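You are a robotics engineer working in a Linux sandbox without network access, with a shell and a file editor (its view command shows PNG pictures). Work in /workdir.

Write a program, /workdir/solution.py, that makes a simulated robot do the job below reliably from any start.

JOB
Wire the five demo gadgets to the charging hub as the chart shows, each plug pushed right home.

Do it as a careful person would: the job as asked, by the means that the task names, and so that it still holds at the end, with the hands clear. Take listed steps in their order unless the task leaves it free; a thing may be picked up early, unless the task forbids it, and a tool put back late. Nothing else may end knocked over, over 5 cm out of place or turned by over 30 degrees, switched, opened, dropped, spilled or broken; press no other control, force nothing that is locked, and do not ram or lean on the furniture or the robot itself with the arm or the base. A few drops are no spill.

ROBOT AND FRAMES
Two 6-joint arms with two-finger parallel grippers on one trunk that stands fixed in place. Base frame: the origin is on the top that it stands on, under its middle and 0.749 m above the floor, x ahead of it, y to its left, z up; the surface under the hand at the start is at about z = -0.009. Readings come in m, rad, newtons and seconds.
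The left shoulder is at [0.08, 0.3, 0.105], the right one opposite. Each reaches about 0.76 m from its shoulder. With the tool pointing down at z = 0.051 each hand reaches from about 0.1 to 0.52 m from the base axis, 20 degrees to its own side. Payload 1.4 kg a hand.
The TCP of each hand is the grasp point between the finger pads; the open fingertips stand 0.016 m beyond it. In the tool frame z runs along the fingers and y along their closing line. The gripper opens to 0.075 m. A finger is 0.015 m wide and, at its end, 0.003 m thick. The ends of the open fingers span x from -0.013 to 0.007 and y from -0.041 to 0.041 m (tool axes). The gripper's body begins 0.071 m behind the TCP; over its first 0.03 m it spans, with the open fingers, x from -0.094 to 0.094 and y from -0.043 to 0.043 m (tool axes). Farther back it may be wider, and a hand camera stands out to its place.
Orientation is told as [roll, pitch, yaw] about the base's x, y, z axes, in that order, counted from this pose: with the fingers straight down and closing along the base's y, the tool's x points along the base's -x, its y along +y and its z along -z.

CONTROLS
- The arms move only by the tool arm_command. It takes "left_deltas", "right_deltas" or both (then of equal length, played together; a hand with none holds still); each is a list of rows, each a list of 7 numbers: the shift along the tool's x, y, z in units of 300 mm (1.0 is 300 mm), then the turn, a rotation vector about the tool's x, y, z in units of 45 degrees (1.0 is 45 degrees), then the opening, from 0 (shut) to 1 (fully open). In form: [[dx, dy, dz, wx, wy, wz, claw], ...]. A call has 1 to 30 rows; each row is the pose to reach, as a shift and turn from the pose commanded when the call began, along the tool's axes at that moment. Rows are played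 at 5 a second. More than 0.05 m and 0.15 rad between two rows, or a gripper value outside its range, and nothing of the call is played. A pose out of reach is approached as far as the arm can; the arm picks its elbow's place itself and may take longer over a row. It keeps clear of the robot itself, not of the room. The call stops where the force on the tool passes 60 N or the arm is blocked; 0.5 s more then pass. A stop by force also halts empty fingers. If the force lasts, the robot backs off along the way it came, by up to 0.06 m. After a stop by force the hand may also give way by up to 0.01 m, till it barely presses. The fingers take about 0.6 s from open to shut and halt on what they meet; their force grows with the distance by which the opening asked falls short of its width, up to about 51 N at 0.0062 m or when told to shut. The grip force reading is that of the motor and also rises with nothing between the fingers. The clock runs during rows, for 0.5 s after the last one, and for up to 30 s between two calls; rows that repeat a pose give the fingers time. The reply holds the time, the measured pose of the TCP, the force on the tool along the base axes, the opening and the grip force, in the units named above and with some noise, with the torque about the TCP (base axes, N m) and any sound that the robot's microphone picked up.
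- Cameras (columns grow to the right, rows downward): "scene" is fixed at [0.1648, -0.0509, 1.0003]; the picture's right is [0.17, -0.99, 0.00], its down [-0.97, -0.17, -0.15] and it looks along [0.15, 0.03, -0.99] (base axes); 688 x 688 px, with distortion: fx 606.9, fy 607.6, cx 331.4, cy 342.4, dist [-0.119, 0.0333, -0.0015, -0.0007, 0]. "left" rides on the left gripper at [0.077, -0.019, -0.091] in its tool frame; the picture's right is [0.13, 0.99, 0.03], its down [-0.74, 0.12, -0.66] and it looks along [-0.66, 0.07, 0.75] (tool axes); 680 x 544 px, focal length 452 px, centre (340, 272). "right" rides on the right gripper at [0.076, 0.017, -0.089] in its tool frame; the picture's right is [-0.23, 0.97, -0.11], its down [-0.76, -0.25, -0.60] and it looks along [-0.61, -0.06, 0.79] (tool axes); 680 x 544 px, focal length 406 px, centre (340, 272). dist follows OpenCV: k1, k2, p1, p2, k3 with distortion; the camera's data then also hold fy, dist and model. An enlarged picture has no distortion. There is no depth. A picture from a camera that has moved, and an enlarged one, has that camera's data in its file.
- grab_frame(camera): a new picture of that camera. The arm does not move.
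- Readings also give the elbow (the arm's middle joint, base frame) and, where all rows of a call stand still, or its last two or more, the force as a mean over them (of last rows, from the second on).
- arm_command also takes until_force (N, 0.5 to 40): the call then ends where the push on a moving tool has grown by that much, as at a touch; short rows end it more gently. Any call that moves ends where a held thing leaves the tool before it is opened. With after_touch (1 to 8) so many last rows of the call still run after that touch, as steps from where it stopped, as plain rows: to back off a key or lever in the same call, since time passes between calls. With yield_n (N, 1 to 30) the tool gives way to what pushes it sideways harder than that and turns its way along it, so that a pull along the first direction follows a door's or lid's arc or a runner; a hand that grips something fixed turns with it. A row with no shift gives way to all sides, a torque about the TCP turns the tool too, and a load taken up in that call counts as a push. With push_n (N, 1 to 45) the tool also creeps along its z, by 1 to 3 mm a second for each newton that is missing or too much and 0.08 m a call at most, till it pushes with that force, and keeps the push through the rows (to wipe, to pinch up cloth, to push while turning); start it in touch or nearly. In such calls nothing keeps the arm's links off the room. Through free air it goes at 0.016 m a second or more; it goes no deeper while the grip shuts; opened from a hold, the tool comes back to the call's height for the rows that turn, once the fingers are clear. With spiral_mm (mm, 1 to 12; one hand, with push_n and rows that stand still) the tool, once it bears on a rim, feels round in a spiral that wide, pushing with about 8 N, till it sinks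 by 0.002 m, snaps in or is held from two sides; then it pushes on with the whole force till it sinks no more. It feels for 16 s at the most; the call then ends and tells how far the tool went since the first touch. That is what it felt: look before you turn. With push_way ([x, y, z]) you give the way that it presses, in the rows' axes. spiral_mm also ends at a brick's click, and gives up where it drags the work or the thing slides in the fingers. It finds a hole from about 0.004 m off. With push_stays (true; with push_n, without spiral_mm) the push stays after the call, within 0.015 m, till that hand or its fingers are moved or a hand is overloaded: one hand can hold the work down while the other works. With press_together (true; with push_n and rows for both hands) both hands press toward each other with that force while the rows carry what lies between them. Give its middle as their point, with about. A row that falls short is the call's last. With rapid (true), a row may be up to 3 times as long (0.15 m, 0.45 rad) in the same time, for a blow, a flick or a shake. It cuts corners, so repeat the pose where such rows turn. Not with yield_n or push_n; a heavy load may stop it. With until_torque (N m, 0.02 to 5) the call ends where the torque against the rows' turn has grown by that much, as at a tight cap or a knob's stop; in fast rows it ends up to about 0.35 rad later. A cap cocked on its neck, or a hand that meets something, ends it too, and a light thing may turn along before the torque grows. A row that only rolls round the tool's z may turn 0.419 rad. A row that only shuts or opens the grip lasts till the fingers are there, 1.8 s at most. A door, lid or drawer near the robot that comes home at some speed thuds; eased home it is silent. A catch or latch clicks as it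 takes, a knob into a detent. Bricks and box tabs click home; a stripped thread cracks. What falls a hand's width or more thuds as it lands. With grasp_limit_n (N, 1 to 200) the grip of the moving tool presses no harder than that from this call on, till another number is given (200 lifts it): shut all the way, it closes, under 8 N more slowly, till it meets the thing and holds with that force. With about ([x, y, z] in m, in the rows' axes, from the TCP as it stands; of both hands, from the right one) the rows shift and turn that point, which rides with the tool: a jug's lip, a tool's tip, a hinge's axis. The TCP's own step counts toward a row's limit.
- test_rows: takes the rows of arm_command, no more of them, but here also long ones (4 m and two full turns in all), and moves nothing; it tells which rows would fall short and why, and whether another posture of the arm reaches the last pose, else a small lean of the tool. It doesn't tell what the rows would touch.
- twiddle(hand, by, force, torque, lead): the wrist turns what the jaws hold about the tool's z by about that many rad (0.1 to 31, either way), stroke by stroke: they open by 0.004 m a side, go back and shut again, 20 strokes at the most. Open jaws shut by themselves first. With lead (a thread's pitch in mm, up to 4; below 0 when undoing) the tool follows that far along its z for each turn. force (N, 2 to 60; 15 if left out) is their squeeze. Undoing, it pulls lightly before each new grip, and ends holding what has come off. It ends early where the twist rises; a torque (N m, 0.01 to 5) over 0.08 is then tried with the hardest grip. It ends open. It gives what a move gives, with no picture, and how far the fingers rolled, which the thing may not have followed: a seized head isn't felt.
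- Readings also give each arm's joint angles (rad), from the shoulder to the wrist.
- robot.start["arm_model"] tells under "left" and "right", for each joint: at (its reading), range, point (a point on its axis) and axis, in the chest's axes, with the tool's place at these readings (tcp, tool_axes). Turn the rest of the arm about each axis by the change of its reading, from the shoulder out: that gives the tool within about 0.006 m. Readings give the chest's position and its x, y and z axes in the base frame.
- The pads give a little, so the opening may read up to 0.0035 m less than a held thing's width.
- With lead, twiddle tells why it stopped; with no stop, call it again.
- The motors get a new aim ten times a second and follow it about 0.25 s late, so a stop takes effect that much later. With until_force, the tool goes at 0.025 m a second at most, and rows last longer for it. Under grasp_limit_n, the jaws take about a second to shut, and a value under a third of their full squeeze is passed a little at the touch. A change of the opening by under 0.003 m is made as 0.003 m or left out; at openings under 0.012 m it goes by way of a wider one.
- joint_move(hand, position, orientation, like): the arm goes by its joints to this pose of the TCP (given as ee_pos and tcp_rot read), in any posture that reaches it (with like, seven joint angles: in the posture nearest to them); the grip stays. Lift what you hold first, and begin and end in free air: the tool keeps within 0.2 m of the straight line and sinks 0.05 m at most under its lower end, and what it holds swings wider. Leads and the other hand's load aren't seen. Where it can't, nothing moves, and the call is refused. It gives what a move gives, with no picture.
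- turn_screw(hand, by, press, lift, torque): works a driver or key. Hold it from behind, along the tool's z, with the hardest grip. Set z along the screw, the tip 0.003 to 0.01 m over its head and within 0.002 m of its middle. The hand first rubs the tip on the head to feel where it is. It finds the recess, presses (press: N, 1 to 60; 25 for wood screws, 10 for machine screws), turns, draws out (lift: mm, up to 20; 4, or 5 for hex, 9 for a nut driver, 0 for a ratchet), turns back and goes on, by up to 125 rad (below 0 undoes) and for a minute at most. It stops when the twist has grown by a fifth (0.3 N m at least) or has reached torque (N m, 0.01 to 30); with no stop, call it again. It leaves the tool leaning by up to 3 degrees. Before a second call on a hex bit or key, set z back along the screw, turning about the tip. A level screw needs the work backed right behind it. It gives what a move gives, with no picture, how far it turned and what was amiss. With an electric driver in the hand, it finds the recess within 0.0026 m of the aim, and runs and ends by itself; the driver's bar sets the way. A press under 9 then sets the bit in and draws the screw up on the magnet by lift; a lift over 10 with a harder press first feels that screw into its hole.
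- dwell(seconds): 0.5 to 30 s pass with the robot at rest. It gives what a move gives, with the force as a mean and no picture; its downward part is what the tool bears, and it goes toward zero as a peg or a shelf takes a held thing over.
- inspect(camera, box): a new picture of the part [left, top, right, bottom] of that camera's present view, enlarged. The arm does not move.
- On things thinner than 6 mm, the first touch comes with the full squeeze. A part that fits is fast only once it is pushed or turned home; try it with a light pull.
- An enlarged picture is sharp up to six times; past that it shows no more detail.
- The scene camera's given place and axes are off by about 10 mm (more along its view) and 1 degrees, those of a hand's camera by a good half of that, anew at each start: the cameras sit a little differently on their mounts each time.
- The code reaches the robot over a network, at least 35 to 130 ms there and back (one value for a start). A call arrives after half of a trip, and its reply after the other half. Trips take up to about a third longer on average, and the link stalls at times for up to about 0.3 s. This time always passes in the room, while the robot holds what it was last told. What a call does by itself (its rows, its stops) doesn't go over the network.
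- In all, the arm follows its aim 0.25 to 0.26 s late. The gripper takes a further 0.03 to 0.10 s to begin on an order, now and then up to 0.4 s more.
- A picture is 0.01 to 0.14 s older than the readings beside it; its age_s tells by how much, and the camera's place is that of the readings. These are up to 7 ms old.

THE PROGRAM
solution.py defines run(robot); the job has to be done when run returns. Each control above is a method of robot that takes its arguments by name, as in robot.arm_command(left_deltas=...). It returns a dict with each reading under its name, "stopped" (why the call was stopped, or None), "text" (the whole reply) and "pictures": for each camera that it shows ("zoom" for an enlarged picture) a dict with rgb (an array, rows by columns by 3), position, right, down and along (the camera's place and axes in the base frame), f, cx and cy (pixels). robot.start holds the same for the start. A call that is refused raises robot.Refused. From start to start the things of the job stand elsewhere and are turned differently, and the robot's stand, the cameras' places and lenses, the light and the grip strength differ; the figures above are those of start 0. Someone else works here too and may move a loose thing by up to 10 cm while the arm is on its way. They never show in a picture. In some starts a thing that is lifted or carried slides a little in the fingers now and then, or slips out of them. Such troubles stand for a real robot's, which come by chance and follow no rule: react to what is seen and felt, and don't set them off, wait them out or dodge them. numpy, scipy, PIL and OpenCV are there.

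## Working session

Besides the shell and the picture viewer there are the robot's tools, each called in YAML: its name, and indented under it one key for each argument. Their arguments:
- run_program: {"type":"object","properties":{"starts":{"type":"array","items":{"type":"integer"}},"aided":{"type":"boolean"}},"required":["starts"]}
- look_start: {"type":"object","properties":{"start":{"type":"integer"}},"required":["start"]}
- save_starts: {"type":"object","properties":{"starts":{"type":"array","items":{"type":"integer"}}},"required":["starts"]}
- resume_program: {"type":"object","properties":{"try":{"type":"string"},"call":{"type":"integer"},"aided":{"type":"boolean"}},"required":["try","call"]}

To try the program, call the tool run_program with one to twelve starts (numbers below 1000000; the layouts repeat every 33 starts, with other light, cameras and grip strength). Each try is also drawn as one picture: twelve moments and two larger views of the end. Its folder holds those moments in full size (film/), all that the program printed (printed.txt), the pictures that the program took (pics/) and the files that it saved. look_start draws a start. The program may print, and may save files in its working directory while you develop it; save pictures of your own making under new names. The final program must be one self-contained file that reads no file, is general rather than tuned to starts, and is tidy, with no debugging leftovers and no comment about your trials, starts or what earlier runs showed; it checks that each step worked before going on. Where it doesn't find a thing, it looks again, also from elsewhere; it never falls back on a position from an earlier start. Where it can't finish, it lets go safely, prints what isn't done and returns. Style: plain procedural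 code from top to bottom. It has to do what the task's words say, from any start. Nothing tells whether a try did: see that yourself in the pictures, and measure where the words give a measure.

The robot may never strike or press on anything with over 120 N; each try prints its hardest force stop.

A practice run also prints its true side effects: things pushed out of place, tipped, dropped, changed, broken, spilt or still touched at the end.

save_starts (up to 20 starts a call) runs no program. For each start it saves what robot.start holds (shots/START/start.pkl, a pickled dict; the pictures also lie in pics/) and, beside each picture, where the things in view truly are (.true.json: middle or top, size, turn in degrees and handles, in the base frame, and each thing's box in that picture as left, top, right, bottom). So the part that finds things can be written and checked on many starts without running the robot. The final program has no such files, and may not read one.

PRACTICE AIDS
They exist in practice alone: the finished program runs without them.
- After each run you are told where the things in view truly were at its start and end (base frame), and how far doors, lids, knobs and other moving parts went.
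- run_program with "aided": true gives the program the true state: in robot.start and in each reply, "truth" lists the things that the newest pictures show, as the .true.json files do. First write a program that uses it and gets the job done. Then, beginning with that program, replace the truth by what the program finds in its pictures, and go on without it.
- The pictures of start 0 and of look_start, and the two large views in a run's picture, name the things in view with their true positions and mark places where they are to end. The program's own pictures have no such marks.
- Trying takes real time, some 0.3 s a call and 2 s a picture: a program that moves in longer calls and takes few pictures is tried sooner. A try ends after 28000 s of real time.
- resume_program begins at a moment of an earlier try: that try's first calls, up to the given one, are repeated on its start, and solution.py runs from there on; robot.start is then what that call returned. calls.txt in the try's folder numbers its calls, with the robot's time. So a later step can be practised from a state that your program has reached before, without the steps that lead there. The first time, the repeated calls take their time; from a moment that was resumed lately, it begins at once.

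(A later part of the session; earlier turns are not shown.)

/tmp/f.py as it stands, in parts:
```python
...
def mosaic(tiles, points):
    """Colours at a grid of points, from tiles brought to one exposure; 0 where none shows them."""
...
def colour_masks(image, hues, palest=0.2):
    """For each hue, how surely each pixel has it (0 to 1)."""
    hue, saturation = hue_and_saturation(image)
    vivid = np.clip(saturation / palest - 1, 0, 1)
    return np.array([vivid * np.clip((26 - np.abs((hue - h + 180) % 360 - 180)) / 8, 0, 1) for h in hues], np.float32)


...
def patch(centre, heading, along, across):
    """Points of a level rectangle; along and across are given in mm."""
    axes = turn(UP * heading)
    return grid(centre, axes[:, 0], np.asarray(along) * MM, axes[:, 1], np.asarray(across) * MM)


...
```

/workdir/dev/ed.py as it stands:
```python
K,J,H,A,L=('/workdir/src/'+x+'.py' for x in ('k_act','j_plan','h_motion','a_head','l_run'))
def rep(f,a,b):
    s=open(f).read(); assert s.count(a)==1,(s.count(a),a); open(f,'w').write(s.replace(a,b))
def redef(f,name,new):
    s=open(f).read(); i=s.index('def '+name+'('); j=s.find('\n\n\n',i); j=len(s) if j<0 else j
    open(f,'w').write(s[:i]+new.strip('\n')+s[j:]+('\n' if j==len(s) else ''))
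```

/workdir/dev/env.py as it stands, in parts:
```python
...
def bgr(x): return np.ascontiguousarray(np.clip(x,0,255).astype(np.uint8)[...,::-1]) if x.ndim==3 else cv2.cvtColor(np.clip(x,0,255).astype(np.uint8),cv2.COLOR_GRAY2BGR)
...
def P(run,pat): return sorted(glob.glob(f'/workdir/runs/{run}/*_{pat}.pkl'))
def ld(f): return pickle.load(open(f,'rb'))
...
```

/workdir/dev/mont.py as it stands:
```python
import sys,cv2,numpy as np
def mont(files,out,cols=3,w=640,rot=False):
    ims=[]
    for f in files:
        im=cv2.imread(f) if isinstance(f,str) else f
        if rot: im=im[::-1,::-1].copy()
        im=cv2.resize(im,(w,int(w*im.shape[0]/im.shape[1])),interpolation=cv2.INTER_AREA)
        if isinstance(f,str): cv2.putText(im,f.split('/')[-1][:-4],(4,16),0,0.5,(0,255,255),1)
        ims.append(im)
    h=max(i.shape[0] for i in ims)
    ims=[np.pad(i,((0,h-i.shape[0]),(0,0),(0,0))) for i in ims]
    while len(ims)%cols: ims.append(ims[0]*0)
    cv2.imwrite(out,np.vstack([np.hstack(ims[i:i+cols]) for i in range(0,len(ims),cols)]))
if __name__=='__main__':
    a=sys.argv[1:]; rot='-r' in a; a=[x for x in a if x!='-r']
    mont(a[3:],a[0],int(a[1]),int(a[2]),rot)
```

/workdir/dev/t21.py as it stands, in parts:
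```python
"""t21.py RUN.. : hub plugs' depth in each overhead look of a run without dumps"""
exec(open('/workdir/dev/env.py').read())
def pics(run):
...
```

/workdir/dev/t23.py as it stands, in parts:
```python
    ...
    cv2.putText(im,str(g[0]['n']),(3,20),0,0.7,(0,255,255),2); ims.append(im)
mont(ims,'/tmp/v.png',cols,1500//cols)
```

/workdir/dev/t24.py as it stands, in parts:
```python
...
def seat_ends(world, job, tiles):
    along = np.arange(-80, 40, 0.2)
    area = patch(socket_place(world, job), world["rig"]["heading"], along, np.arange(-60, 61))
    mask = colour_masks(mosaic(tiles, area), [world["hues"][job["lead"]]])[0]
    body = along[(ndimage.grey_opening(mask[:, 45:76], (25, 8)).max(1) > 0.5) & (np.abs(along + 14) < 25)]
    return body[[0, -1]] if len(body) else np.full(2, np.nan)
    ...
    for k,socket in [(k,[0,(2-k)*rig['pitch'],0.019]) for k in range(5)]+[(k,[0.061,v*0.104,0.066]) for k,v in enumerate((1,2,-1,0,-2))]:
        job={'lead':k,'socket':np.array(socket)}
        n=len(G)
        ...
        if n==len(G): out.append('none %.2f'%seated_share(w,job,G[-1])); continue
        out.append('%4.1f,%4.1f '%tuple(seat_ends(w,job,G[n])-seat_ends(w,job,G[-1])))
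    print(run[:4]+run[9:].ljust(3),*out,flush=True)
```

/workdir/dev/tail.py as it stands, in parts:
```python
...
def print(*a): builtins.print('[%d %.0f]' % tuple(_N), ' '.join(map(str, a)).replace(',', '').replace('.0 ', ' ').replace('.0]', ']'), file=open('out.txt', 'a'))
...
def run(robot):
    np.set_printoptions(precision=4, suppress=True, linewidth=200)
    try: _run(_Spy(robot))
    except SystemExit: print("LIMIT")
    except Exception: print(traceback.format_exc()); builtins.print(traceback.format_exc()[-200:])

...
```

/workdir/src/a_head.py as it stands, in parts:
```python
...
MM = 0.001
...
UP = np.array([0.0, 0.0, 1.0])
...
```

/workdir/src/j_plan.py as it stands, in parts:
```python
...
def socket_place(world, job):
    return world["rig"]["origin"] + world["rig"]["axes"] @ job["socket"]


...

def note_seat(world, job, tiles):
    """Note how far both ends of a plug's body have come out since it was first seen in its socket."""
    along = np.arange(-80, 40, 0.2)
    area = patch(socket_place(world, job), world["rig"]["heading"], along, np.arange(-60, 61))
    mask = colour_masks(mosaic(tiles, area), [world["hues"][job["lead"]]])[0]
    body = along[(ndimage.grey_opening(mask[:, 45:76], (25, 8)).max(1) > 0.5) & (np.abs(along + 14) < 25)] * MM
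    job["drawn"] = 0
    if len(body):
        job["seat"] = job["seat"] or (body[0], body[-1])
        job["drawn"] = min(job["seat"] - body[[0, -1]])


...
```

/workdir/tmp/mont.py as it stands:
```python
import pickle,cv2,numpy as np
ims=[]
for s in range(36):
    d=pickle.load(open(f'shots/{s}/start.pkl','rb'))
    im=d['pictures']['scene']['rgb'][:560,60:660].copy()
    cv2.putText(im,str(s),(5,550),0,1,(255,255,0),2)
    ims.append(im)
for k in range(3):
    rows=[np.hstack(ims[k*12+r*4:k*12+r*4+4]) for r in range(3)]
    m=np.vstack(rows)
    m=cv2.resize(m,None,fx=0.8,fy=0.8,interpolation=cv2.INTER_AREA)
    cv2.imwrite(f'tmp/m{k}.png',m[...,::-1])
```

run_program:
  starts: [86,81,91,104,87,88,89,92]

```text
start 86: the program ran to its end; ended at 1325 s after 1079 calls; force stops 0; side effects: none; picture: runs/065_start86/film.png
truly, at the start (base frame, m): yellow lead middle [0.295, 0.061, -0.004]; yellow large plug middle [0.275, 0.231, -0.003], turned 7.0 degrees; yellow round plug middle [0.313, -0.11, -0.001], turned -176.0 degrees; red lead middle [0.226, -0.143, -0.004]; red large plug middle [0.154, 0.013, -0.003], turned 25.0 degrees; red small plug middle [0.297, -0.298, -0.003], turned -155.0 degrees; green lead middle [0.327, -0.005, -0.004]; green large plug middle [0.33, 0.166, -0.003], turned -2.0 degrees; green round plug middle [0.32, -0.177, -0.001], turned 173.0 degrees; blue lead middle [0.212, -0.021, -0.002]; blue large plug middle [0.218, 0.15, -0.003], turned 0.0 degrees; blue small plug middle [0.216, -0.19, -0.003], turned -173.0 degrees; purple lead middle [0.225, 0.054, -0.001]; purple large plug middle [0.246, 0.213, -0.001], turned -13.0 degrees; purple small plug middle [0.277, -0.079, -0.001], turned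 -153.0 degrees; camera module middle [0.394, -0.415, 0.008], turned -87.0 degrees
truly, at the end (base frame, m): yellow lead middle [0.298, 0.066, 0.019]; yellow large plug middle [0.336, 0.092, 0.012], turned -86.0 degrees; yellow round plug middle [0.395, 0.115, 0.059], turned -85.0 degrees; red lead middle [0.284, 0.134, 0.043]; red large plug middle [0.338, 0.05, 0.012], turned -86.0 degrees; red small plug middle [0.389, 0.219, 0.059], turned -87.0 degrees; green lead middle [0.294, -0.068, 0.015]; green large plug middle [0.341, 0.008, 0.012], turned -87.0 degrees; green round plug middle [0.407, -0.093, 0.059], turned -86.0 degrees; blue lead middle [0.305, -0.05, 0.022]; blue large plug middle [0.343, -0.034, 0.012], turned -86.0 degrees; blue small plug middle [0.4, 0.01, 0.058], turned -84.0 degrees; purple lead middle [0.306, -0.16, 0.018]; purple large plug middle [0.345, -0.076, 0.012], turned -87.0 degrees; purple small plug middle [0.412, -0.196, 0.059], turned -87.0 degrees; front cover middle [0.264, -0.448, 0.003], turned -52.0 degrees

start 81: the program ran to its end; ended at 1123 s after 955 calls; force stops 0; side effects: none; picture: runs/065_start81/film.png
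truly, at the start (base frame, m): yellow lead middle [0.313, -0.006, -0.001]; yellow large plug middle [0.293, 0.156, 0.001], turned 10.0 degrees; yellow round plug middle [0.28, -0.17, 0.002], turned 164.0 degrees; red lead middle [0.144, 0.009, -0.001]; red large plug middle [0.227, 0.118, 0.001], turned -89.0 degrees; red small plug middle [0.163, -0.152, 0.001], turned -164.0 degrees; green lead middle [0.319, -0.083, 0.0]; green large plug middle [0.387, 0.071, 0.001], turned -31.0 degrees; green round plug middle [0.313, -0.248, 0.002], turned -168.0 degrees; blue lead middle [0.235, -0.111, -0.001]; blue large plug middle [0.288, 0.045, 0.001], turned -24.0 degrees; blue small plug middle [0.267, -0.262, 0.001], turned -156.0 degrees; purple lead middle [0.359, -0.118, -0.001]; purple large plug middle [0.405, 0.042, 0.001], turned -7.0 degrees; purple small plug middle [0.36, -0.265, 0.001], turned -142.0 degrees; camera module middle [0.346, -0.48, 0.011], turned -100.0 degrees
truly, at the end (base frame, m): yellow lead middle [0.363, 0.008, 0.019]; yellow large plug middle [0.402, 0.029, 0.016], turned -100.0 degrees; yellow round plug middle [0.468, 0.035, 0.061], turned -99.0 degrees; red lead middle [0.371, 0.098, 0.029]; red large plug middle [0.395, -0.014, 0.016], turned -100.0 degrees; red small plug middle [0.483, 0.139, 0.063], turned -102.0 degrees; green lead middle [0.335, -0.136, 0.017]; green large plug middle [0.387, -0.056, 0.016], turned -99.0 degrees; green round plug middle [0.433, -0.17, 0.061], turned -100.0 degrees; blue lead middle [0.345, -0.11, 0.019]; blue large plug middle [0.38, -0.099, 0.015], turned -98.0 degrees; blue small plug middle [0.447, -0.068, 0.061], turned -95.0 degrees; purple lead middle [0.334, -0.172, 0.027];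 purple large plug middle [0.373, -0.141, 0.016], turned 80.0 degrees; purple small plug middle [0.412, -0.271, 0.062], turned 80.0 degrees; front cover middle [0.219, -0.482, 0.006], turned -128.0 degrees

start 91: the program ran to its end; ended at 1152 s after 895 calls; force stops 0; side effects: none; picture: runs/065_start91/film.png
truly, at the start (base frame, m): yellow lead middle [0.335, 0.101, -0.004]; yellow large plug middle [0.385, 0.264, -0.003], turned -17.0 degrees; yellow round plug middle [0.285, -0.065, -0.001], turned 163.0 degrees; red lead middle [0.178, 0.084, -0.005]; red large plug middle [0.12, 0.242, -0.003], turned 18.0 degrees; red small plug middle [0.187, -0.081, -0.003], turned 164.0 degrees; green lead middle [0.354, 0.035, -0.002]; green large plug middle [0.34, 0.202, -0.002], turned 11.0 degrees; green round plug middle [0.357, -0.121, 0.0], turned -132.0 degrees; blue lead middle [0.241, 0.05, -0.005]; blue large plug middle [0.247, 0.219, -0.003], turned -3.0 degrees; blue small plug middle [0.237, -0.119, -0.003], turned 166.0 degrees; purple lead middle [0.361, 0.138, 0.003]; purple large plug middle [0.353, 0.307, -0.003], turned -2.0 degrees; purple small plug middle [0.391, -0.026, 0.032], turned -165.0 degrees; front cover middle [0.164, -0.387, 0.003], turned -106.0 degrees
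truly, at the end (base frame, m): yellow lead middle [0.35, 0.108, 0.024]; yellow large plug middle [0.399, 0.11, 0.011], turned -110.0 degrees; yellow round plug middle [0.461, 0.117, 0.06], turned -105.0 degrees; red lead middle [0.365, 0.172, 0.031]; red large plug middle [0.39, 0.069, 0.012], turned -106.0 degrees; red small plug middle [0.488, 0.216, 0.059], turned -103.0 degrees; green lead middle [0.349, -0.029, 0.011]; green large plug middle [0.38, 0.03, 0.012], turned -105.0 degrees; green round plug middle [0.409, -0.086, 0.059], turned -103.0 degrees; blue lead middle [0.333, -0.023, 0.027]; blue large plug middle [0.37, -0.01, 0.011], turned -103.0 degrees; blue small plug middle [0.435, 0.013, 0.057], turned -95.0 degrees; purple lead middle [0.333, -0.084, 0.035]; purple large plug middle [0.36, -0.05, 0.011], turned -102.0 degrees; purple small plug middle [0.385, -0.186, 0.059], turned -106.0 degrees; chassis middle [0.157, -0.496, 0.004], turned -88.0 degrees

start 104: the program ran to its end; ended at 1740 s after 1394 calls; force stops 0; side effects: none; picture: runs/065_start104/film.png
truly, at the start (base frame, m): yellow lead middle [0.269, -0.057, 0.004]; yellow large plug middle [0.216, 0.081, 0.004], turned 27.0 degrees; yellow round plug middle [0.309, -0.219, 0.003], turned -171.0 degrees; red lead middle [0.164, -0.188, 0.001]; red large plug middle [0.131, -0.031, 0.002], turned -8.0 degrees; red small plug middle [0.254, -0.312, 0.004], turned -126.0 degrees; green lead middle [0.271, -0.137, 0.003]; green large plug middle [0.171, -0.012, 0.002], turned 59.0 degrees; green round plug middle [0.314, -0.301, 0.003], turned -172.0 degrees; blue lead middle [0.245, -0.131, 0.003]; blue large plug middle [0.21, 0.018, 0.002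], turned 27.0 degrees; blue small plug middle [0.164, -0.25, 0.002], turned 114.0 degrees; purple lead middle [0.251, -0.084, 0.002]; purple large plug middle [0.306, 0.058, 0.004], turned -56.0 degrees; purple small plug middle [0.226, -0.251, 0.002], turned 173.0 degrees; camera module middle [0.329, -0.499, 0.012], turned -92.0 degrees
truly, at the end (base frame, m): yellow lead middle [0.296, -0.031, 0.026]; yellow large plug middle [0.313, 0.008, 0.016], turned -87.0 degrees; yellow round plug middle [0.373, 0.029, 0.064], turned -90.0 degrees; red lead middle [0.307, 0.038, 0.039]; red large plug middle [0.312, -0.032, 0.016], turned -90.0 degrees; red small plug middle [0.376, 0.133, 0.063], turned -91.0 degrees; green lead middle [0.276, -0.128, 0.033]; green large plug middle [0.311, -0.073, 0.016], turned -92.0 degrees; green round plug middle [0.367, -0.179, 0.064], turned -17.0 degrees; blue lead middle [0.299, -0.076, 0.039]; blue large plug middle [0.31, -0.115, 0.016], turned -90.0 degrees; blue small plug middle [0.37, -0.074, 0.064], turned 88.0 degrees; purple lead middle [0.301, -0.174, 0.031]; purple large plug middle [0.309, -0.154, 0.017], turned 86.0 degrees; purple small plug middle [0.364, -0.281, 0.064], turned -98.0 degrees; front cover middle [0.205, -0.51, 0.007], turned -114.0 degrees

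start 87: the program ran to its end; ended at 1359 s after 1130 calls; force stops 0; side effects: none; picture: runs/065_start87/film.png
truly, at the start (base frame, m): yellow lead middle [0.342, 0.121, 0.001]; yellow large plug middle [0.335, 0.292, 0.002], turned 2.0 degrees; yellow round plug middle [0.349, -0.053, 0.004], turned -177.0 degrees; red lead middle [0.335, -0.104, 0.002]; red large plug middle [0.361, 0.061, 0.003], turned -12.0 degrees; red small plug middle [0.385, -0.243, 0.003], turned -125.0 degrees; green lead middle [0.337, 0.01, 0.002]; green large plug middle [0.327, 0.181, 0.002], turned 2.0 degrees; green round plug middle [0.352, -0.163, 0.004], turned -174.0 degrees; blue lead middle [0.271, -0.189, 0.001]; blue large plug middle [0.284, -0.021, 0.002], turned -9.0 degrees; blue small plug middle [0.309, -0.348, 0.003], turned -154.0 degrees; purple lead middle [0.22, -0.107, 0.001]; purple large plug middle [0.178, 0.034, 0.002], turned 48.0 degrees; purple small plug middle [0.155, -0.256, 0.003], turned 147.0 degrees; camera module middle [0.414, -0.446, 0.013], turned -88.0 degrees
truly, at the end (base frame, m): yellow lead middle [0.329, 0.034, 0.021]; yellow large plug middle [0.364, 0.064, 0.018], turned -88.0 degrees; yellow round plug middle [0.423, 0.083, 0.065], turned -87.0 degrees; red lead middle [0.322, 0.124, 0.028]; red large plug middle [0.366, 0.021, 0.018], turned -88.0 degrees; red small plug middle [0.421, 0.187, 0.064], turned -87.0 degrees; green lead middle [0.328, -0.063, 0.023]; green large plug middle [0.367, -0.022, 0.018], turned -91.0 degrees; green round plug middle [0.431, -0.125, 0.066], turned -88.0 degrees; blue lead middle [0.328, -0.077, 0.025]; blue large plug middle [0.369, -0.066, 0.018],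 turned -88.0 degrees; blue small plug middle [0.428, -0.021, 0.063], turned -87.0 degrees; purple lead middle [0.321, -0.188, 0.029]; purple large plug middle [0.371, -0.109, 0.018], turned -88.0 degrees; purple small plug middle [0.436, -0.229, 0.064], turned -88.0 degrees; front cover middle [0.282, -0.49, 0.008], turned -84.0 degrees

start 88: the program ran to its end; ended at 1146 s after 890 calls; force stops 0; side effects: none; picture: runs/065_start88/film.png
truly, at the start (base frame, m): yellow lead middle [0.303, 0.138, -0.006]; yellow large plug middle [0.355, 0.301, -0.004], turned -18.0 degrees; yellow round plug middle [0.25, -0.027, -0.002], turned 162.0 degrees; red lead middle [0.103, 0.025, -0.006]; red large plug middle [0.165, 0.166, -0.004], turned -43.0 degrees; red small plug middle [0.118, -0.131, -0.004], turned 177.0 degrees; green lead middle [0.304, 0.082, -0.005]; green large plug middle [0.285, 0.25, -0.004], turned 5.0 degrees; green round plug middle [0.329, -0.084, -0.002], turned 177.0 degrees; blue lead middle [0.211, -0.09, -0.006]; blue large plug middle [0.24, 0.079, -0.004], turned -10.0 degrees; blue small plug middle [0.182, -0.258, -0.004], turned 170.0 degrees; purple lead middle [0.191, 0.028, -0.006]; purple large plug middle [0.237, 0.191, -0.004], turned -21.0 degrees; purple small plug middle [0.186, -0.139, -0.004], turned -173.0 degrees; camera module middle [0.31, -0.428, 0.006], turned -98.0 degrees
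truly, at the end (base frame, m): yellow lead middle [0.305, 0.063, 0.011]; yellow large plug middle [0.349, 0.081, 0.01], turned -98.0 degrees; yellow round plug middle [0.41, 0.092, 0.058], turned -98.0 degrees; red lead middle [0.314, 0.115, 0.053]; red large plug middle [0.343, 0.039, 0.011], turned -98.0 degrees; red small plug middle [0.425, 0.195, 0.058], turned -96.0 degrees; green lead middle [0.277, -0.076, 0.015]; green large plug middle [0.337, -0.004, 0.011], turned -94.0 degrees; green round plug middle [0.382, -0.114, 0.058], turned -97.0 degrees; blue lead middle [0.289, -0.054, 0.009]; blue large plug middle [0.332, -0.045, 0.01], turned -97.0 degrees; blue small plug middle [0.393, -0.013, 0.051], turned -91.0 degrees; purple lead middle [0.263, -0.158, 0.023]; purple large plug middle [0.326, -0.087, 0.011], turned -98.0 degrees; purple small plug middle [0.369, -0.217, 0.058], turned -98.0 degrees; chassis middle [0.178, -0.536, 0.002], turned -98.0 degrees

start 89: the program ran to its end; ended at 1105 s after 825 calls; force stops 0; side effects: none; picture: runs/065_start89/film.png
truly, at the start (base frame, m): yellow lead middle [0.245, 0.097, -0.001]; yellow large plug middle [0.305, 0.252, 0.001], turned -35.0 degrees; yellow round plug middle [0.258, -0.056, 0.003], turned -138.0 degrees; red lead middle [0.205, -0.013, 0.0]; red large plug middle [0.183, 0.157, 0.001], turned 7.0 degrees; red small plug middle [0.218, -0.183, 0.001], turned -177.0 degrees; green lead middle [0.314, -0.055, -0.001]; green large plug middle [0.336, 0.112, 0.001], turned -20.0 degrees; green round plug middle [0.348, -0.22, 0.003], turned -160.0 degrees; blue lead middle [0.16, 0.03, 0.001]; blue large plug middle [0.256, 0.167, 0.001], turned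 -39.0 degrees; blue small plug middle [0.141, -0.126, 0.001], turned -165.0 degrees; purple lead middle [0.198, 0.076, -0.001]; purple large plug middle [0.228, 0.244, 0.001], turned -7.0 degrees; purple small plug middle [0.164, -0.091, 0.001], turned 171.0 degrees; camera module middle [0.389, -0.405, 0.012], turned -88.0 degrees
truly, at the end (base frame, m): yellow lead middle [0.315, 0.072, 0.02]; yellow large plug middle [0.344, 0.106, 0.016], turned -88.0 degrees; yellow round plug middle [0.406, 0.125, 0.063], turned -88.0 degrees; red lead middle [0.293, 0.159, 0.04]; red large plug middle [0.345, 0.063, 0.017], turned -89.0 degrees; red small plug middle [0.401, 0.229, 0.064], turned -87.0 degrees; green lead middle [0.296, -0.048, 0.022]; green large plug middle [0.346, 0.02, 0.016], turned -89.0 degrees; green round plug middle [0.412, -0.083, 0.063], turned -88.0 degrees; blue lead middle [0.3, -0.028, 0.015]; blue large plug middle [0.347, -0.024, 0.017], turned -88.0 degrees; blue small plug middle [0.404, 0.02, 0.056], turned -85.0 degrees; purple lead middle [0.297, -0.144, 0.031]; purple large plug middle [0.348, -0.067, 0.017], turned -88.0 degrees; purple small plug middle [0.413, -0.187, 0.063], turned -88.0 degrees; chassis middle [0.272, -0.55, 0.008], turned -85.0 degrees

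start 92: the program ran to its end; ended at 1128 s after 878 calls; force stops 0; side effects: none; picture: runs/065_start92/film.png
truly, at the start (base frame, m): yellow lead middle [0.312, 0.093, 0.002]; yellow large plug middle [0.326, 0.256, 0.004], turned 24.0 degrees; yellow round plug middle [0.29, -0.074, 0.005], turned -176.0 degrees; red lead middle [0.167, -0.017, 0.002]; red large plug middle [0.187, 0.143, 0.004], turned -23.0 degrees; red small plug middle [0.151, -0.185, 0.004], turned 170.0 degrees; green lead middle [0.36, -0.082, 0.002]; green large plug middle [0.326, 0.074, 0.004], turned 49.0 degrees; green round plug middle [0.321, -0.231, 0.005], turned 147.0 degrees; blue lead middle [0.225, -0.097, 0.002]; blue large plug middle [0.247, 0.072, 0.004], turned -6.0 degrees; blue small plug middle [0.207, -0.266, 0.004], turned 172.0 degrees; purple lead middle [0.216, 0.078, 0.002]; purple large plug middle [0.207, 0.245, 0.004], turned 17.0 degrees; purple small plug middle [0.206, -0.092, 0.004], turned 178.0 degrees; camera module middle [0.366, -0.422, 0.014], turned -92.0 degrees
truly, at the end (base frame, m): yellow lead middle [0.333, 0.058, 0.027]; yellow large plug middle [0.358, 0.087, 0.018], turned -92.0 degrees; yellow round plug middle [0.419, 0.105, 0.066], turned 33.0 degrees; red lead middle [0.319, 0.12, 0.055]; red large plug middle [0.356, 0.046, 0.019], turned -93.0 degrees; red small plug middle [0.422, 0.209, 0.066], turned -92.0 degrees; green lead middle [0.34, -0.041, 0.027]; green large plug middle [0.354, 0.004, 0.018], turned -91.0 degrees; green round plug middle [0.41, -0.102, 0.066], turned -92.0 degrees; blue lead middle [0.306, -0.05, 0.029]; blue large plug middle [0.353, -0.038, 0.018], turned -92.0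 degrees; blue small plug middle [0.41, -0.004, 0.06], turned -77.0 degrees; purple lead middle [0.295, -0.155, 0.025]; purple large plug middle [0.351, -0.08, 0.018], turned -91.0 degrees; purple small plug middle [0.405, -0.206, 0.066], turned -93.0 degrees; chassis middle [0.24, -0.547, 0.01], turned -81.0 degrees
```

```bash
cd /workdir && python3 - <<'E'
import glob,re
for f in sorted(glob.glob('runs/065_*/out.txt')):
    s=open(f).read(); i=s.index('DRAWN'); print(f[9:18],'stops before:',s[:i].count('STOPPED'),'pops',s[:i].count('pop'),s[i:s.index('\n',i)])
    out=''
    for l in s[i:].splitlines():
        m=re.search(r'\[(\d+) .*AGAIN the (\w+) end of lead (\d) (.*)',l)
        if m: out+=' | %s%s@%s(%s)'%(m[2][0],m[3],m[1],m[4])
        elif 'lower' in l: out+=' z'+re.findall(r'\[([^\[]*)\]',l)[-1].split()[2]
        elif 'regrip' in l: out+=' g'+l.split()[-1]
        elif 'heard' in l or 'STOPPED' in l or 'JOB' in l or 'lugged' in l: out+=' **'+l.split('] ',1)[1][:45]
        elif 'DRAWN' in l: out+=' b'+l.split('[')[-1].split()[7]; last=l
    print('  ',out.replace('0.','.')); print('  ',last)
E
```

```text
start104/ stops before: 1 pops 1 DRAWN [-3.2 0 0.2 0 0.2 0.2 0.2 -0.2 0 -12.4]
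    b-.2 | h1@1036(-3.2) z-.6 g-14.4 b-.2 | h1@1054(1.0) z-2.6 g-1.1 b-.2 | g1@1073(.4) z-2.6 g.4 b-.2 | h2@1091(.2) z-2.6 g-.4 b0 | g2@1110(.0) z-1 g-.5 b0 | h3@1128(.4) z-2.5 g-.4 b.2 | g3@1147(.2) z-0 g-.3 b0 | h4@1164(-7.0) z-.8 g-.4 **JOB purple small turn 2 ([372 -270] -41 11.2  z21.6 z2.8 **JOB purple small turn 3 ([225 -170] -95 12.8  z1.4 z21.1 **JOB purple small turn 4 ([256 -139] 122 12.9  z6.2 z25.1 **JOB purple small turn 5 ([227 -65] 0 12.6 1.6 z1.6 **heard: snap **STOPPED ['(right hand): the arm was blocked;  b0 | g4@1321(.0) z-2.1 g-.1 b0 | h5@1339(.6) z-1.5 g-.4 b0 | g5@1358(.4) z-2 g-.5 b-.2 | g3@1376(1.0) z-2.9 g-.3 b0 **Plugged in but not right home: the hub end of
   [1394 1740] DRAWN [1.2 -1.6 -2.8 -0.4 -2.4 0 -0.2 0 0 0]
start81/o stops before: 1 pops 0 DRAWN [-2.4 0 -1.6 0 0.4 0.6 0.2 0.2 0 0]
    b.2 | h1@763(-2.4) z-2 g.4 b.2 | g1@782(-1.8) z-2 g.4 b.2 | h2@801(-2.2) z-1.1 g.5 b.2 | g2@821(.2) z-1.7 g.6 b.2 | h3@840(.4) z-2.2 g.5 b.2 | g3@859(.4) z-.5 g.5 b.2 | h4@877(.2) z-.8 g.4 b.8 | g4@898(.8) z-.3 g.6 b0 | h5@916(.0) z-2.5 g.6 b0 | g5@935(.0) z-2.2 g.2 b-.2
   [955 1123] DRAWN [-2.8 -1 0 0 0 -0.2 -1.8 -0.2 0 0]
start86/o stops before: 0 pops 0 DRAWN [-3.4 -0.4 -0.4 0 0.2 -0.2 0 -0.4 -0.2 0]
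    b-.4 | h1@882(-3.4) z-.9 g.2 b-.2 | g1@902(.4) z-.9 g.2 b-.8 | h2@922(.0) z-.1 g.2 b-.6 | g2@941(.0) z-1 g.3 b-.4 | h3@961(.2) z-.5 g.2 b-1.6 | g3@980(.0) z-5.4 g.6 b-1.6 | h4@1000(.0) z1 g.2 b.2 | g4@1020(.2) z-.4 g.3 b0 | h5@1039(-.2) z-2.6 g.2 b0 | g5@1059(.0) z-1 g-.0 b0
   [1079 1324] DRAWN [-2 0.2 0 0 -0.2 -0.6 0.4 0 0 0]
start87/o stops before: 2 pops 0 DRAWN [-4.4 0 -0.2 0 -0.2 0 -0.2 0.2 0 0.4]
    b.2 | h1@941(-4.4) z-.1 g-.1 b.2 | g1@961(.2) z-1.2 g-.1 b.2 | h2@980(.2) z-1 g-.1 b.2 | g2@999(.0) z-1.3 g-.2 b.2 | h3@1018(-.2) z1.2 g-13.8 b.8 | g3@1035(.0) z-1.5 g.2 b.6 | h4@1054(-.2) z-2.2 g-.1 b.6 | g4@1074(.6) z-1.5 g-.2 b0 | h5@1093(.0) z-.2 g-.1 b0 | g5@1112(.4) z-1 g-.2 b-.2
   [1130 1359] DRAWN [0 0 0 0 0 0 0 -0.2 0 0]
start88/o stops before: 0 pops 0 DRAWN [0 0.2 -0.2 0 0.2 -2.2 0 0.2 0 0]
    b.2 | h1@696(.0) z-.8 g.1 b.2 | g1@715(.6) z-3 g.2 b.2 | h2@733(.0) z-.7 g-.3 b.2 | g2@750(.2) z-1.3 g.0 b.2 | h3@768(.0) z-.1 g-.7 b.6 | g3@786(-2.4) z-.6 g.2 b.4 | h4@803(.0) z-2 g.1 b6.4 | g4@821(6.4) z-.9 g-12.0 b6.4 | g4@837(6.4) z-.2 g-12.0 b6.4 | h5@854(.0) z-2.4 g.1 b6.4 | g5@872(.2) z-1.4 g.0 b6.2 **Plugged in but not right home: the gadget end
   [890 1146] DRAWN [-0.8 0 0 0 0 0.2 -0.2 6.2 0 0]
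start89/o stops before: 0 pops 0 DRAWN [-1.4 0.2 -0.4 0 -0.2 0.6 0 0 0 0.2]
    b0 | h1@642(-1.4) z-.3 g-.1 b0 | g1@658(.2) z-3.5 g-.1 b0 | h2@675(-.4) z-.4 g-.1 b0 | g2@691(.0) z-1.4 g-.3 b0 | h3@708(-.2) z-.9 g.1 b.6 | g3@726(.2) z-.9 g-.1 b.6 | h4@743(.0) z-2.9 g-.1 b5.4 | g4@761(5.4) z-2.2 g-12.0 b5.8 | g4@777(5.8) z-.9 g-12.0 b5.8 | h5@792(.2) z-.1 g-.1 b5.8 | g5@808(.0) z-2.3 g-.3 b5.8 **Plugged in but not right home: the gadget end
   [825 1104] DRAWN [-1.4 0 0.2 0 -0.2 0 -8 5.8 0.2 0]
start91/o stops before: 3 pops 0 DRAWN [0.6 0 0 0 0.4 -0.4 0.2 -2.2 -0.2 0]
    b-2.2 | h1@713(.6) z-.2 g-.3 b-2.2 | g1@733(.0) z-.9 g.8 b-2.2 | h2@751(.0) z-2.6 g.6 b-1.8 | g2@770(.0) z-1 g.3 b-2.2 | h3@788(.2) z-2.5 g.3 b.4 | g3@806(.0) z3.8 g-.1 b.4 | h4@823(-.4) z-2.1 g.3 b0 | g4@840(.0) z-2.9 g.0 b0 | h5@859(-.4) z-1.5 g.3 b.6 | g5@877(.0) z-.8 g.0 b.6
   [895 1152] DRAWN [-0.2 -1.8 -0.2 0 0 0.6 -0.8 0.6 -1.6 0]
start92/o stops before: 0 pops 0 DRAWN [-1 0.4 0.2 0 0 -0.6 -10.4 -3.2 -0.2 0]
    b-3.2 | h1@664(-1.0) z-.9 g.1 b-4 | g1@682(.4) z-2.2 g-.1 b-3.8 | h2@701(.0) z-.9 g-.2 b-4.2 | g2@718(.0) z-3.3 g-.2 b-3.6 | h3@737(.2) z-2.5 g-.2 b2 | g4@756(2.0) z-.6 g-11.9 b2 | h1@772(1.0) z-.5 g.6 b2 | g4@789(2.0) z-2.8 g-11.9 b2 | g3@806(-.4) z-.3 g-.1 b2 | h4@824(.2) z-1.7 g-.2 b2 | h5@843(.2) z-1.3 g-.2 b2 | g5@860(.0) z-2.2 g-.2 b2 **Plugged in but not right home: the gadget end
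   [878 1128] DRAWN [0 0 -0.2 0 -0.6 -1 0 2 0 0]
```

```bash
cd /workdir && cat > dev/t26.py <<'E'
"""t26.py RUN n ... : hub area, enlarged, from table dumps"""
exec(open('/workdir/dev/env.py').read())
ims=[]
for a in sys.argv[1:]:
    if 'start' in a: run=a; continue
    w=ld([f for f in P(run,'table') if int(f.split('/')[-1][:4])<=int(a)][-1]); rig=w['rig']
    im=bgr(mosaic(w['tiles'],patch(rig['origin']+0.03*UP,rig['heading'],np.arange(80,-140,-0.7),np.arange(120,-140,-0.7)))); cv2.putText(im,run[9:]+' '+a,(5,300),0,0.7,(0,255,255),2); ims.append(im)
mont(ims,'/tmp/v.png',4,372)
E
python3 dev/t26.py 065_start88 803 821 065_start89 743 761 065_start92 737 756 065_start104 1164 1190; sed -n '/^\[803 .*AGAIN/,/^\[821 /p' runs/065_start88/out.txt | cut -c1-170
```

```text
[803 1027] AGAIN the hub end of lead 4 0.0
[812 1040]   lower [1.4 1 18] [18 12.5 7.4 4.4 0.3 -2] [1.1 1.6 -2] 7.4
[813 1042]   regrip 0.1
[814 1045]   firm [0.3 -0.3 0.3] 14.8
[821 1053] DRAWN [-0.8 -0.2 0 0 0 0 0 6.4 0 0]
```

View /tmp/v.png

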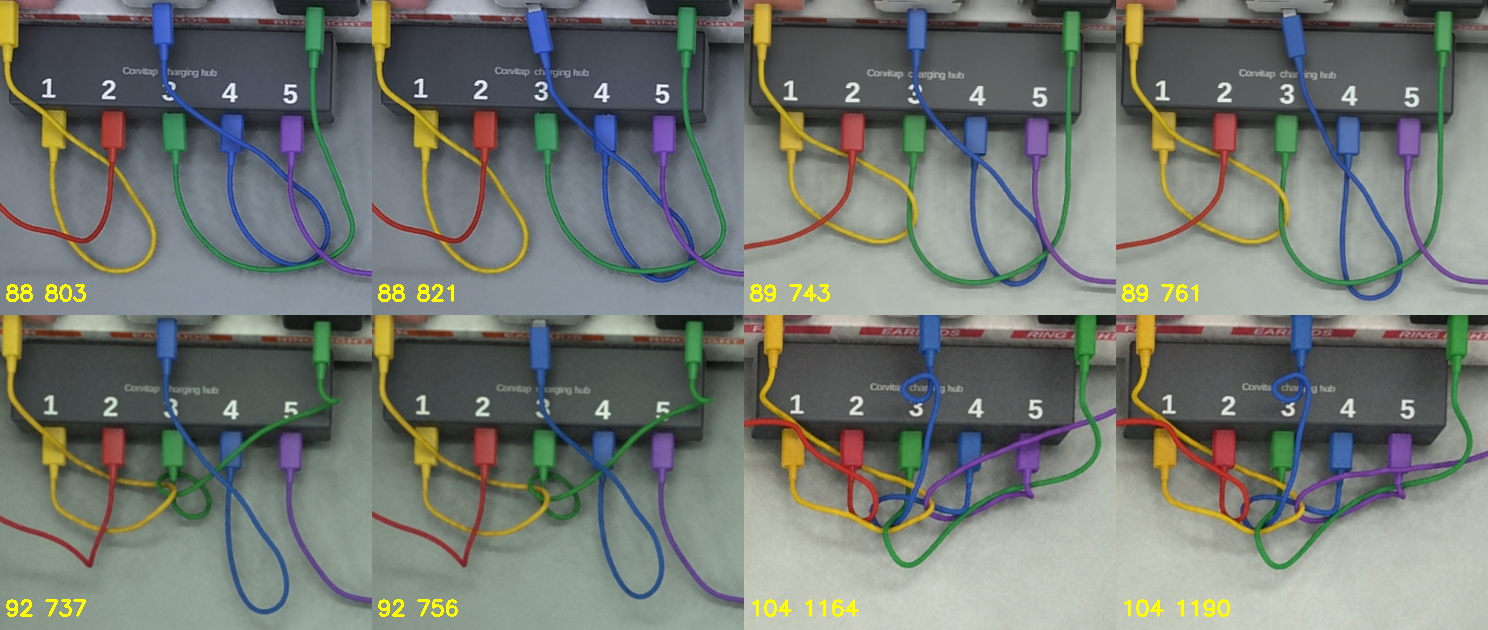

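```bash
cd /workdir && python3 - <<'E'
exec(open('dev/ed.py').read())
redef(J,'note_seat','''
def drawn_out(world, job, tiles):
    """How far a plug has come out since it was first seen in its socket."""
    area = patch(socket_place(world, job), world["rig"]["heading"], np.arange(-80, 40, 0.2), np.arange(-60, 61))
    mask = colour_masks(mosaic(tiles, area), [world["hues"][job["lead"]]])[0]
    if job["seat"] is None:
        job["seat"] = mask[220:450, 48:73]
    misfit = cv2.matchTemplate(mask[170:460, 46:75], job["seat"], cv2.TM_SQDIFF).min(1)
    return (50 - np.argmin(misfit)) * 0.2 * MM
''')
s=open('dev/t24.py').read()
s=s.replace("out.append('%4.1f,%4.1f '%tuple(seat_ends(w,job,G[n])-seat_ends(w,job,G[-1])))","job['seat']=None; d=[1000*drawn_out(w,job,g) for g in G[n:]]; out.append('%.1f'%d[-1]+('(%.1f)'%max(d) if max(d)>max(d[-1],0.7) else ''))")
open('dev/t24.py','w').write(s)
E
(python3 dev/t24.py $(ls runs | grep -E '^063_|065_start8') > /tmp/a.txt 2>&1 &  python3 dev/t24.py $(ls runs | grep -E '^050_|065_start[19]') > /tmp/b.txt 2>&1; wait); cat /tmp/a.txt /tmp/b.txt | sort | sed 's/\b0\.0/0/g; s/\b0\././g; s/  */ /g'
```

```text
050_104 .6 0 .6(.8) 0 0 0 .2 .6 -.4 .2
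050_66 0 .2 0 0 0 0 0 .2 0 .2
050_67 0 -.4 0 -.2 0 0 0 0 .2 -.2
050_68 .6 0 .8 -.2 0 0 0 .2 0 .4
050_77 .2 0 0 -.2 0 .2 0 0 0 0
050_80 0 0 .4 0 0 0 0 0 0 0
050_83 .2 0 .4 0 0 .2 0 .2 .4 .6
050_84 0 0 0 .2 -.2 0 0 .2 .2 .8
050_90 -.2 0 .8 0 0 0 0 0 0 .2
050_91 .2 0 2.0 .2 0 0 0 .8 0 .2
050_93 0 -.2 .6(.8) 0 0 0 0 .2 .2 .2
050_94 .2 .2(4.0) 0 0 0 .2 0 0 .2 0
063_69 0 0 .2 0 0 0 0 0 .2 0
063_70 0 1.8 .2 .4 0 .2 0 -.2 0 .2
063_72 0 1.6 .2 0 0 0 0 0 .2 0
063_74 .2 0 .2 0 0 0 0 0 .2 0
063_75 1.0 0 .2 1.0 0 .2 0 .2 0 -.2
063_76 0 -.2 .4 -.2 0 0 0 0 .2 .2
063_78 -.2 0 .2 0 0 0 0 0 .2 0
063_79 .8 0 .4 0 0 .6 0 0 .2 0
063_81 1.2 .4 0 1.4 .2 2.4 0 2.2 0 0
063_82 0 0 .4 0 0 .4 0 0 0 0
063_85 0 0 .6 0 0 0 0 0 0 .2
063_86 .2 0 .2 0 0 .2 0 2.0 .2 0
065_104 1.4(1.8) .4 -.4 .2(1.0) 4.4 .4 .2 .2(.8) -.4 .4
065_81 .2 -.2 0 .4 0 .4 0 .2 .8 .2
065_86 .2 0 .2 .2 0 .6 0 .2 .6(.8) 0
065_87 .2 3.0 0 .2 0 .2 0 0 .6(.8) 0
065_88 0 0 .4 .6 0 .4 0 .2 4.6 0
065_89 0 0 0 0 0 .2 .2 0 5.6 .2
065_91 -2.0 .2 0 -1.6 0 -1.4 -1.8 .6 .6 0
065_92 0 .2 .4(.8) -.2(7.6) 1.2 .2 0 0 3.4(6.2) 0
```

```bash
cd /workdir && python3 - <<'E'
exec(open('dev/ed.py').read())
redef(J,'drawn_out','''
def drawn_out(world, job, tiles):
    """How far a plug has come out since it was first seen in its socket.

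    A cord may cover one end of its body, so a shift counts only where it matches both ends better.
    """
    area = patch(socket_place(world, job), world["rig"]["heading"], np.arange(-80, 40, 0.2), np.arange(-60, 61))
    mask = colour_masks(mosaic(tiles, area), [world["hues"][job["lead"]]], 0.23)[0].round()
    if job["seat"] is None:
        job["seat"] = mask[220:450, 48:73]
    shifts = np.arange(50, -1, -1)
    misfit = cv2.matchTemplate(mask[170:450, 46:75], job["seat"], cv2.TM_SQDIFF).min(1)
    return shifts[np.argmin(misfit + 6 * shifts)] * 0.2 * MM
''')
E
(python3 dev/t24.py $(ls runs | grep -E '^063_|065_start8') > /tmp/a.txt 2>&1 &  python3 dev/t24.py $(ls runs | grep -E '^050_|065_start[19]') > /tmp/b.txt 2>&1; wait); cat /tmp/a.txt /tmp/b.txt | sort | sed 's/\b0\.0/0/g; s/\b0\././g; s/  */ /g' | grep -E '[1-9]\.|\.[68]'
```

```text
050_104 .6 .2 .6 .2 0 0 0 .6 0 .2
050_83 .2 0 .2 0 0 0 0 .2 .2 .6
050_84 0 0 0 .2 0 0 0 0 0 .6(.8)
050_91 0 0 2.0 0 0 0 0 .8 0 0
050_93 0 0 .6(.8) 0 0 0 0 0 0 0
063_70 0 .6 .2 0 0 .2 0 0 0 .2
063_72 0 .6 .2 0 0 0 0 0 .2 0
063_75 .6 0 0 1.0 0 0 0 0 0 0
063_79 .6 0 0 0 0 .6 0 0 0 0
063_81 1.2 .2 0 1.2 0 2.2(2.4) 0 2.2 0 0
063_86 0 0 .2 0 0 .2 0 2.0 .2 0
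065_104 1.0(1.4) .2 0 .2(.8) .2(3.2) .2 0 0 0 .2
065_81 0 0 0 .2 0 .4 0 0 .6 .2
065_86 0 0 .2 .2 0 .4 0 .2 .6 0
065_87 0 .8 0 0 0 .2 0 0 .6(.8) 0
065_89 0 0 0 0 0 .2 0 0 5.4(5.6) 0
065_91 0 .2 0 0 0 0 0 .6 0 0
065_92 0 .2 .4(.8) 0 .8(1.0) 0 0 0 0(6.2) 0
```

```bash
cd /workdir && python3 - <<'E'
exec(open('dev/ed.py').read())
redef(J,'drawn_out','''
def drawn_out(world, job, tiles):
    """How far a plug has come out since it was first seen in its socket.

    At the hub a cord may cover one end of its body, so there a shift has to match both ends better.
    """
    area = patch(socket_place(world, job), world["rig"]["heading"], np.arange(-80, 40, 0.2), np.arange(-60, 61))
    mask = colour_masks(mosaic(tiles, area), [world["hues"][job["lead"]]], 0.23)[0].round()
    if job["seat"] is None:
        job["seat"] = mask[220:450, 48:73]
    shifts = np.arange(50, -1, -1)
    misfit = cv2.matchTemplate(mask[170:450, 44:77], job["seat"], cv2.TM_SQDIFF).min(1)
    return shifts[np.argmin(misfit + (6 if job["kind"] == "large" else 0.2) * shifts)] * 0.2 * MM
''')
E
(python3 dev/t24.py $(ls runs | grep -E '^063_|065_start8') > /tmp/a.txt 2>&1 &  python3 dev/t24.py $(ls runs | grep -E '^050_|065_start[19]') > /tmp/b.txt 2>&1; wait); cat /tmp/a.txt /tmp/b.txt | sort | sed 's/\b0\.0/0/g; s/\b0\././g; s/  */ /g' | grep -E '[1-9]\.|\.[8]|065_88'
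cat > /tmp/m.py <<'E'
exec(open('/workdir/dev/env.py').read())
ims=[]
for run,ns in (('065_start88',(803,821,890)),('065_start92',(640,737,756,878))):
  for n in ns:
    w=ld([f for f in P(run,'table') if int(f.split('/')[-1][:4])<=n][-1]); job=w['jobs'][7]
    area = patch(socket_place(w, job), w["rig"]["heading"], np.arange(-80, 40, 0.2), np.arange(-60, 61)); im=mosaic(w['tiles'], area)
    m=colour_masks(im,[w['hues'][3]],0.23)[0].round()
    ims+=[cv2.resize(bgr(x[170:470,48:73][::-1,::-1]),(100,240),interpolation=cv2.INTER_NEAREST) for x in (im,m*255)]
cv2.imwrite('/tmp/v.png',np.hstack(ims))
E
python3 /tmp/m.py
```

```text
 File "/workdir/dev/t24.py", line 18, in <module>
 File "/workdir/dev/t24.py", line 18, in <module>
```

View /tmp/v.png

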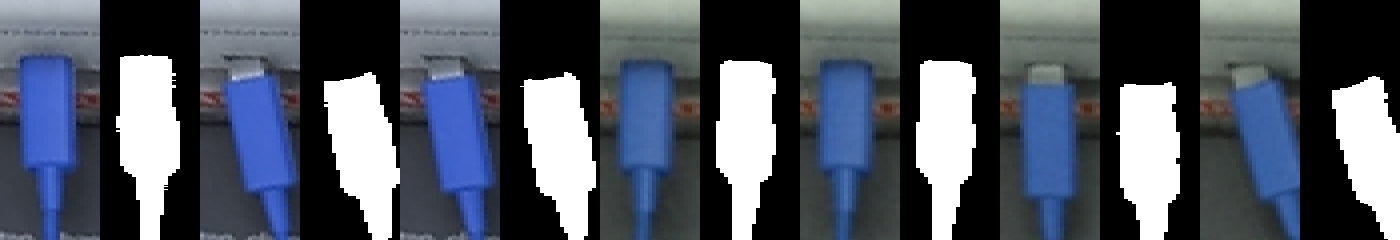

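```bash
cd /workdir && sed -i "s/job={'lead':k,'socket':np.array(socket)}/job={'lead':k,'socket':np.array(socket),'kind':'small' if socket[0] else 'large'}/" dev/t24.py
(python3 dev/t24.py $(ls runs | grep -E '^063_|065_start8') > /tmp/a.txt 2>&1 &  python3 dev/t24.py $(ls runs | grep -E '^050_|065_start[19]') > /tmp/b.txt 2>&1; wait); cat /tmp/a.txt /tmp/b.txt | sort | sed 's/\b0\.0/0/g; s/\b0\././g; s/  */ /g' | grep -E '[1-9]\.|\.[8]|065_88'; cat dev/res.py; grep -n "^def lying" -A10 src/*.py | cut -d- -f3-
```

```text
050_104 .6 .2 .6 .2 0 0 0 .8 0 .2
050_84 0 0 0 .2 0 0 0 0 .2 .8
050_91 0 0 2.0 0 0 0 0 .8 .2 .2
050_93 0 0 .6(.8) 0 0 0 0 0 .2 .2
063_75 .6 0 0 1.0 0 .2 0 .2 0 0
063_81 1.2 .2 0 1.2 0 2.4 0 2.2 0 0
063_86 0 0 .2 0 0 .2 0 2.0(2.2) .2 0
065_104 1.0(1.4) .2 0 .2(.8) .2(3.2) .4 0 .2(.8) 0 .4
065_81 0 0 0 .2 0 .4 0 0 .6(.8) .2
065_86 0 0 .2 .2 0 .6 0 .2 .6(1.0) 0
065_87 0 .8 0 0 0 .2 0 0 .8 0
065_88 0 0 .2 .4 0 .4 0 .4 5.0 0
065_89 0 0 0 0 0 .2 0 0 5.6 .2
065_91 0 .2 0 0 0 0 0 .6 .8 0
065_92 0 .2 .4(.8) 0 .8(1.0) .2(1.0) 0 0 3.8(6.2) 0
"""res.py DURATION RUN n [n...] RUN n : make dev/xres.py holding the world at these table dumps; prints the calls to resume from"""
exec(open('/workdir/dev/env.py').read())
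import re,base64,zlib
def plain(x):
    if isinstance(x,np.ndarray): return {'__a':x.tolist()}
    if isinstance(x,np.generic): return x.item()
    if isinstance(x,dict): return {plain(k):plain(v) for k,v in x.items()}
    if isinstance(x,(list,tuple)): return type(x)(plain(v) for v in x)
    return x
S=[]
for a in sys.argv[2:]:
    if 'start' in a: run=a; continue
    f=[f for f in P(run,'table') if int(f.split('/')[-1][:4])<=int(a)][-1]; w=ld(f); n=int(f.split('/')[-1][:4])
    log=open(f'/workdir/runs/{run}/out.txt').read(); nums=lambda s:np.array(s.split(),float)
    s=int(run.split('start')[1]); arms=arms0(s%33)
    if s>32:
        for x in arms: x['camera']=w['hands'][x['name']=='right']['mount']
    if 'hands' in w:
        for x,h in zip(arms,w['hands']): x.update(h)
    else:
        err=nums(re.search(r'calibration \[(.*?)\]',log).group(1)).reshape(2,7)*DEG; o=nums(re.search(r' rig \[(.*?)\]',log).group(1))*MM
        tips=re.findall(r'tips .* \[([-\d. ]+)\]\n',log)
        for k,x in enumerate(arms):
            true_up(x,err[k]); x['camera shift']=nums(tips[-2+k] if len(tips)==2 else tips[-k])*MM
            x['origin']=o+w['rig']['axes']@nums(re.findall(r'ports %s \[(.*?)\]'%x['name'],log)[-1])*MM
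            x['aim']=np.array([0.17,0.5*x['side'],0.15]),attitude(0.5*x['side'],0.2); x['opening']=0.03
    for x in arms: x.pop('robot'); x['camera']={k:v for k,v in x['camera'].items() if k!='rgb'}
    for k in ('tiles','truth','gadgets','plugs','hands'): w.pop(k,None)
    t=min((abs(int(c)-n),int(t)) for c,t in re.findall(r'^\[(\d+) (\d+)\] ORDER',log,re.M))[1]
    w['arms']=arms; S.append((t,plain(w))); print(run,'call',n,'t',t)
open('/workdir/dev/xres.py','w').write('''
import base64, zlib
_S = %r
def _back(x):
    if isinstance(x, dict): return np.array(x['__a']) if '__a' in x else {k: _back(v) for k, v in x.items()}
    return type(x)(_back(v) for v in x) if isinstance(x, (list, tuple)) else x
def run(robot):
    global LIMIT
    reply = robot.dwell(seconds=0.5)
    world = _back(min(pickle.loads(zlib.decompress(base64.b64decode(_S))), key=lambda s: abs(s[0] - reply['t']))[1])
    LIMIT = reply['t'] + %s
    world.update(robot=robot, view=robot.grab_frame(camera='scene')['pictures']['scene'])
    for arm in world['arms']:
        arm['robot'] = robot; arm['camera']['rgb'] = np.zeros((544, 680, 3), np.uint8); note_readings(arm, reply)
    for job in world['jobs']:
        job['turns'] = min(job['turns'], 1); job['misses'] = []
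    wire_up(world)
''' % (base64.b64encode(zlib.compress(pickle.dumps(S))).decode(),sys.argv[1]))
src/j_plan.py:38:def lying(world, centre, heading):
    return np.r_[centre[:2], world["table"] + 0.004], turn(UP * heading)


def doubt(world, job, plug):
    """How ill this plug, or None for a hidden one, suits the job."""
    if plug is None:
        return 2.6
    if job["done"]:
        return np.linalg.norm((plug["centre"] - socket_place(world, job))[:2]) / 0.012 - 1
    misfit = abs(plug["width"] - plug_size(world, job["kind"])[1]) / 0.005
```

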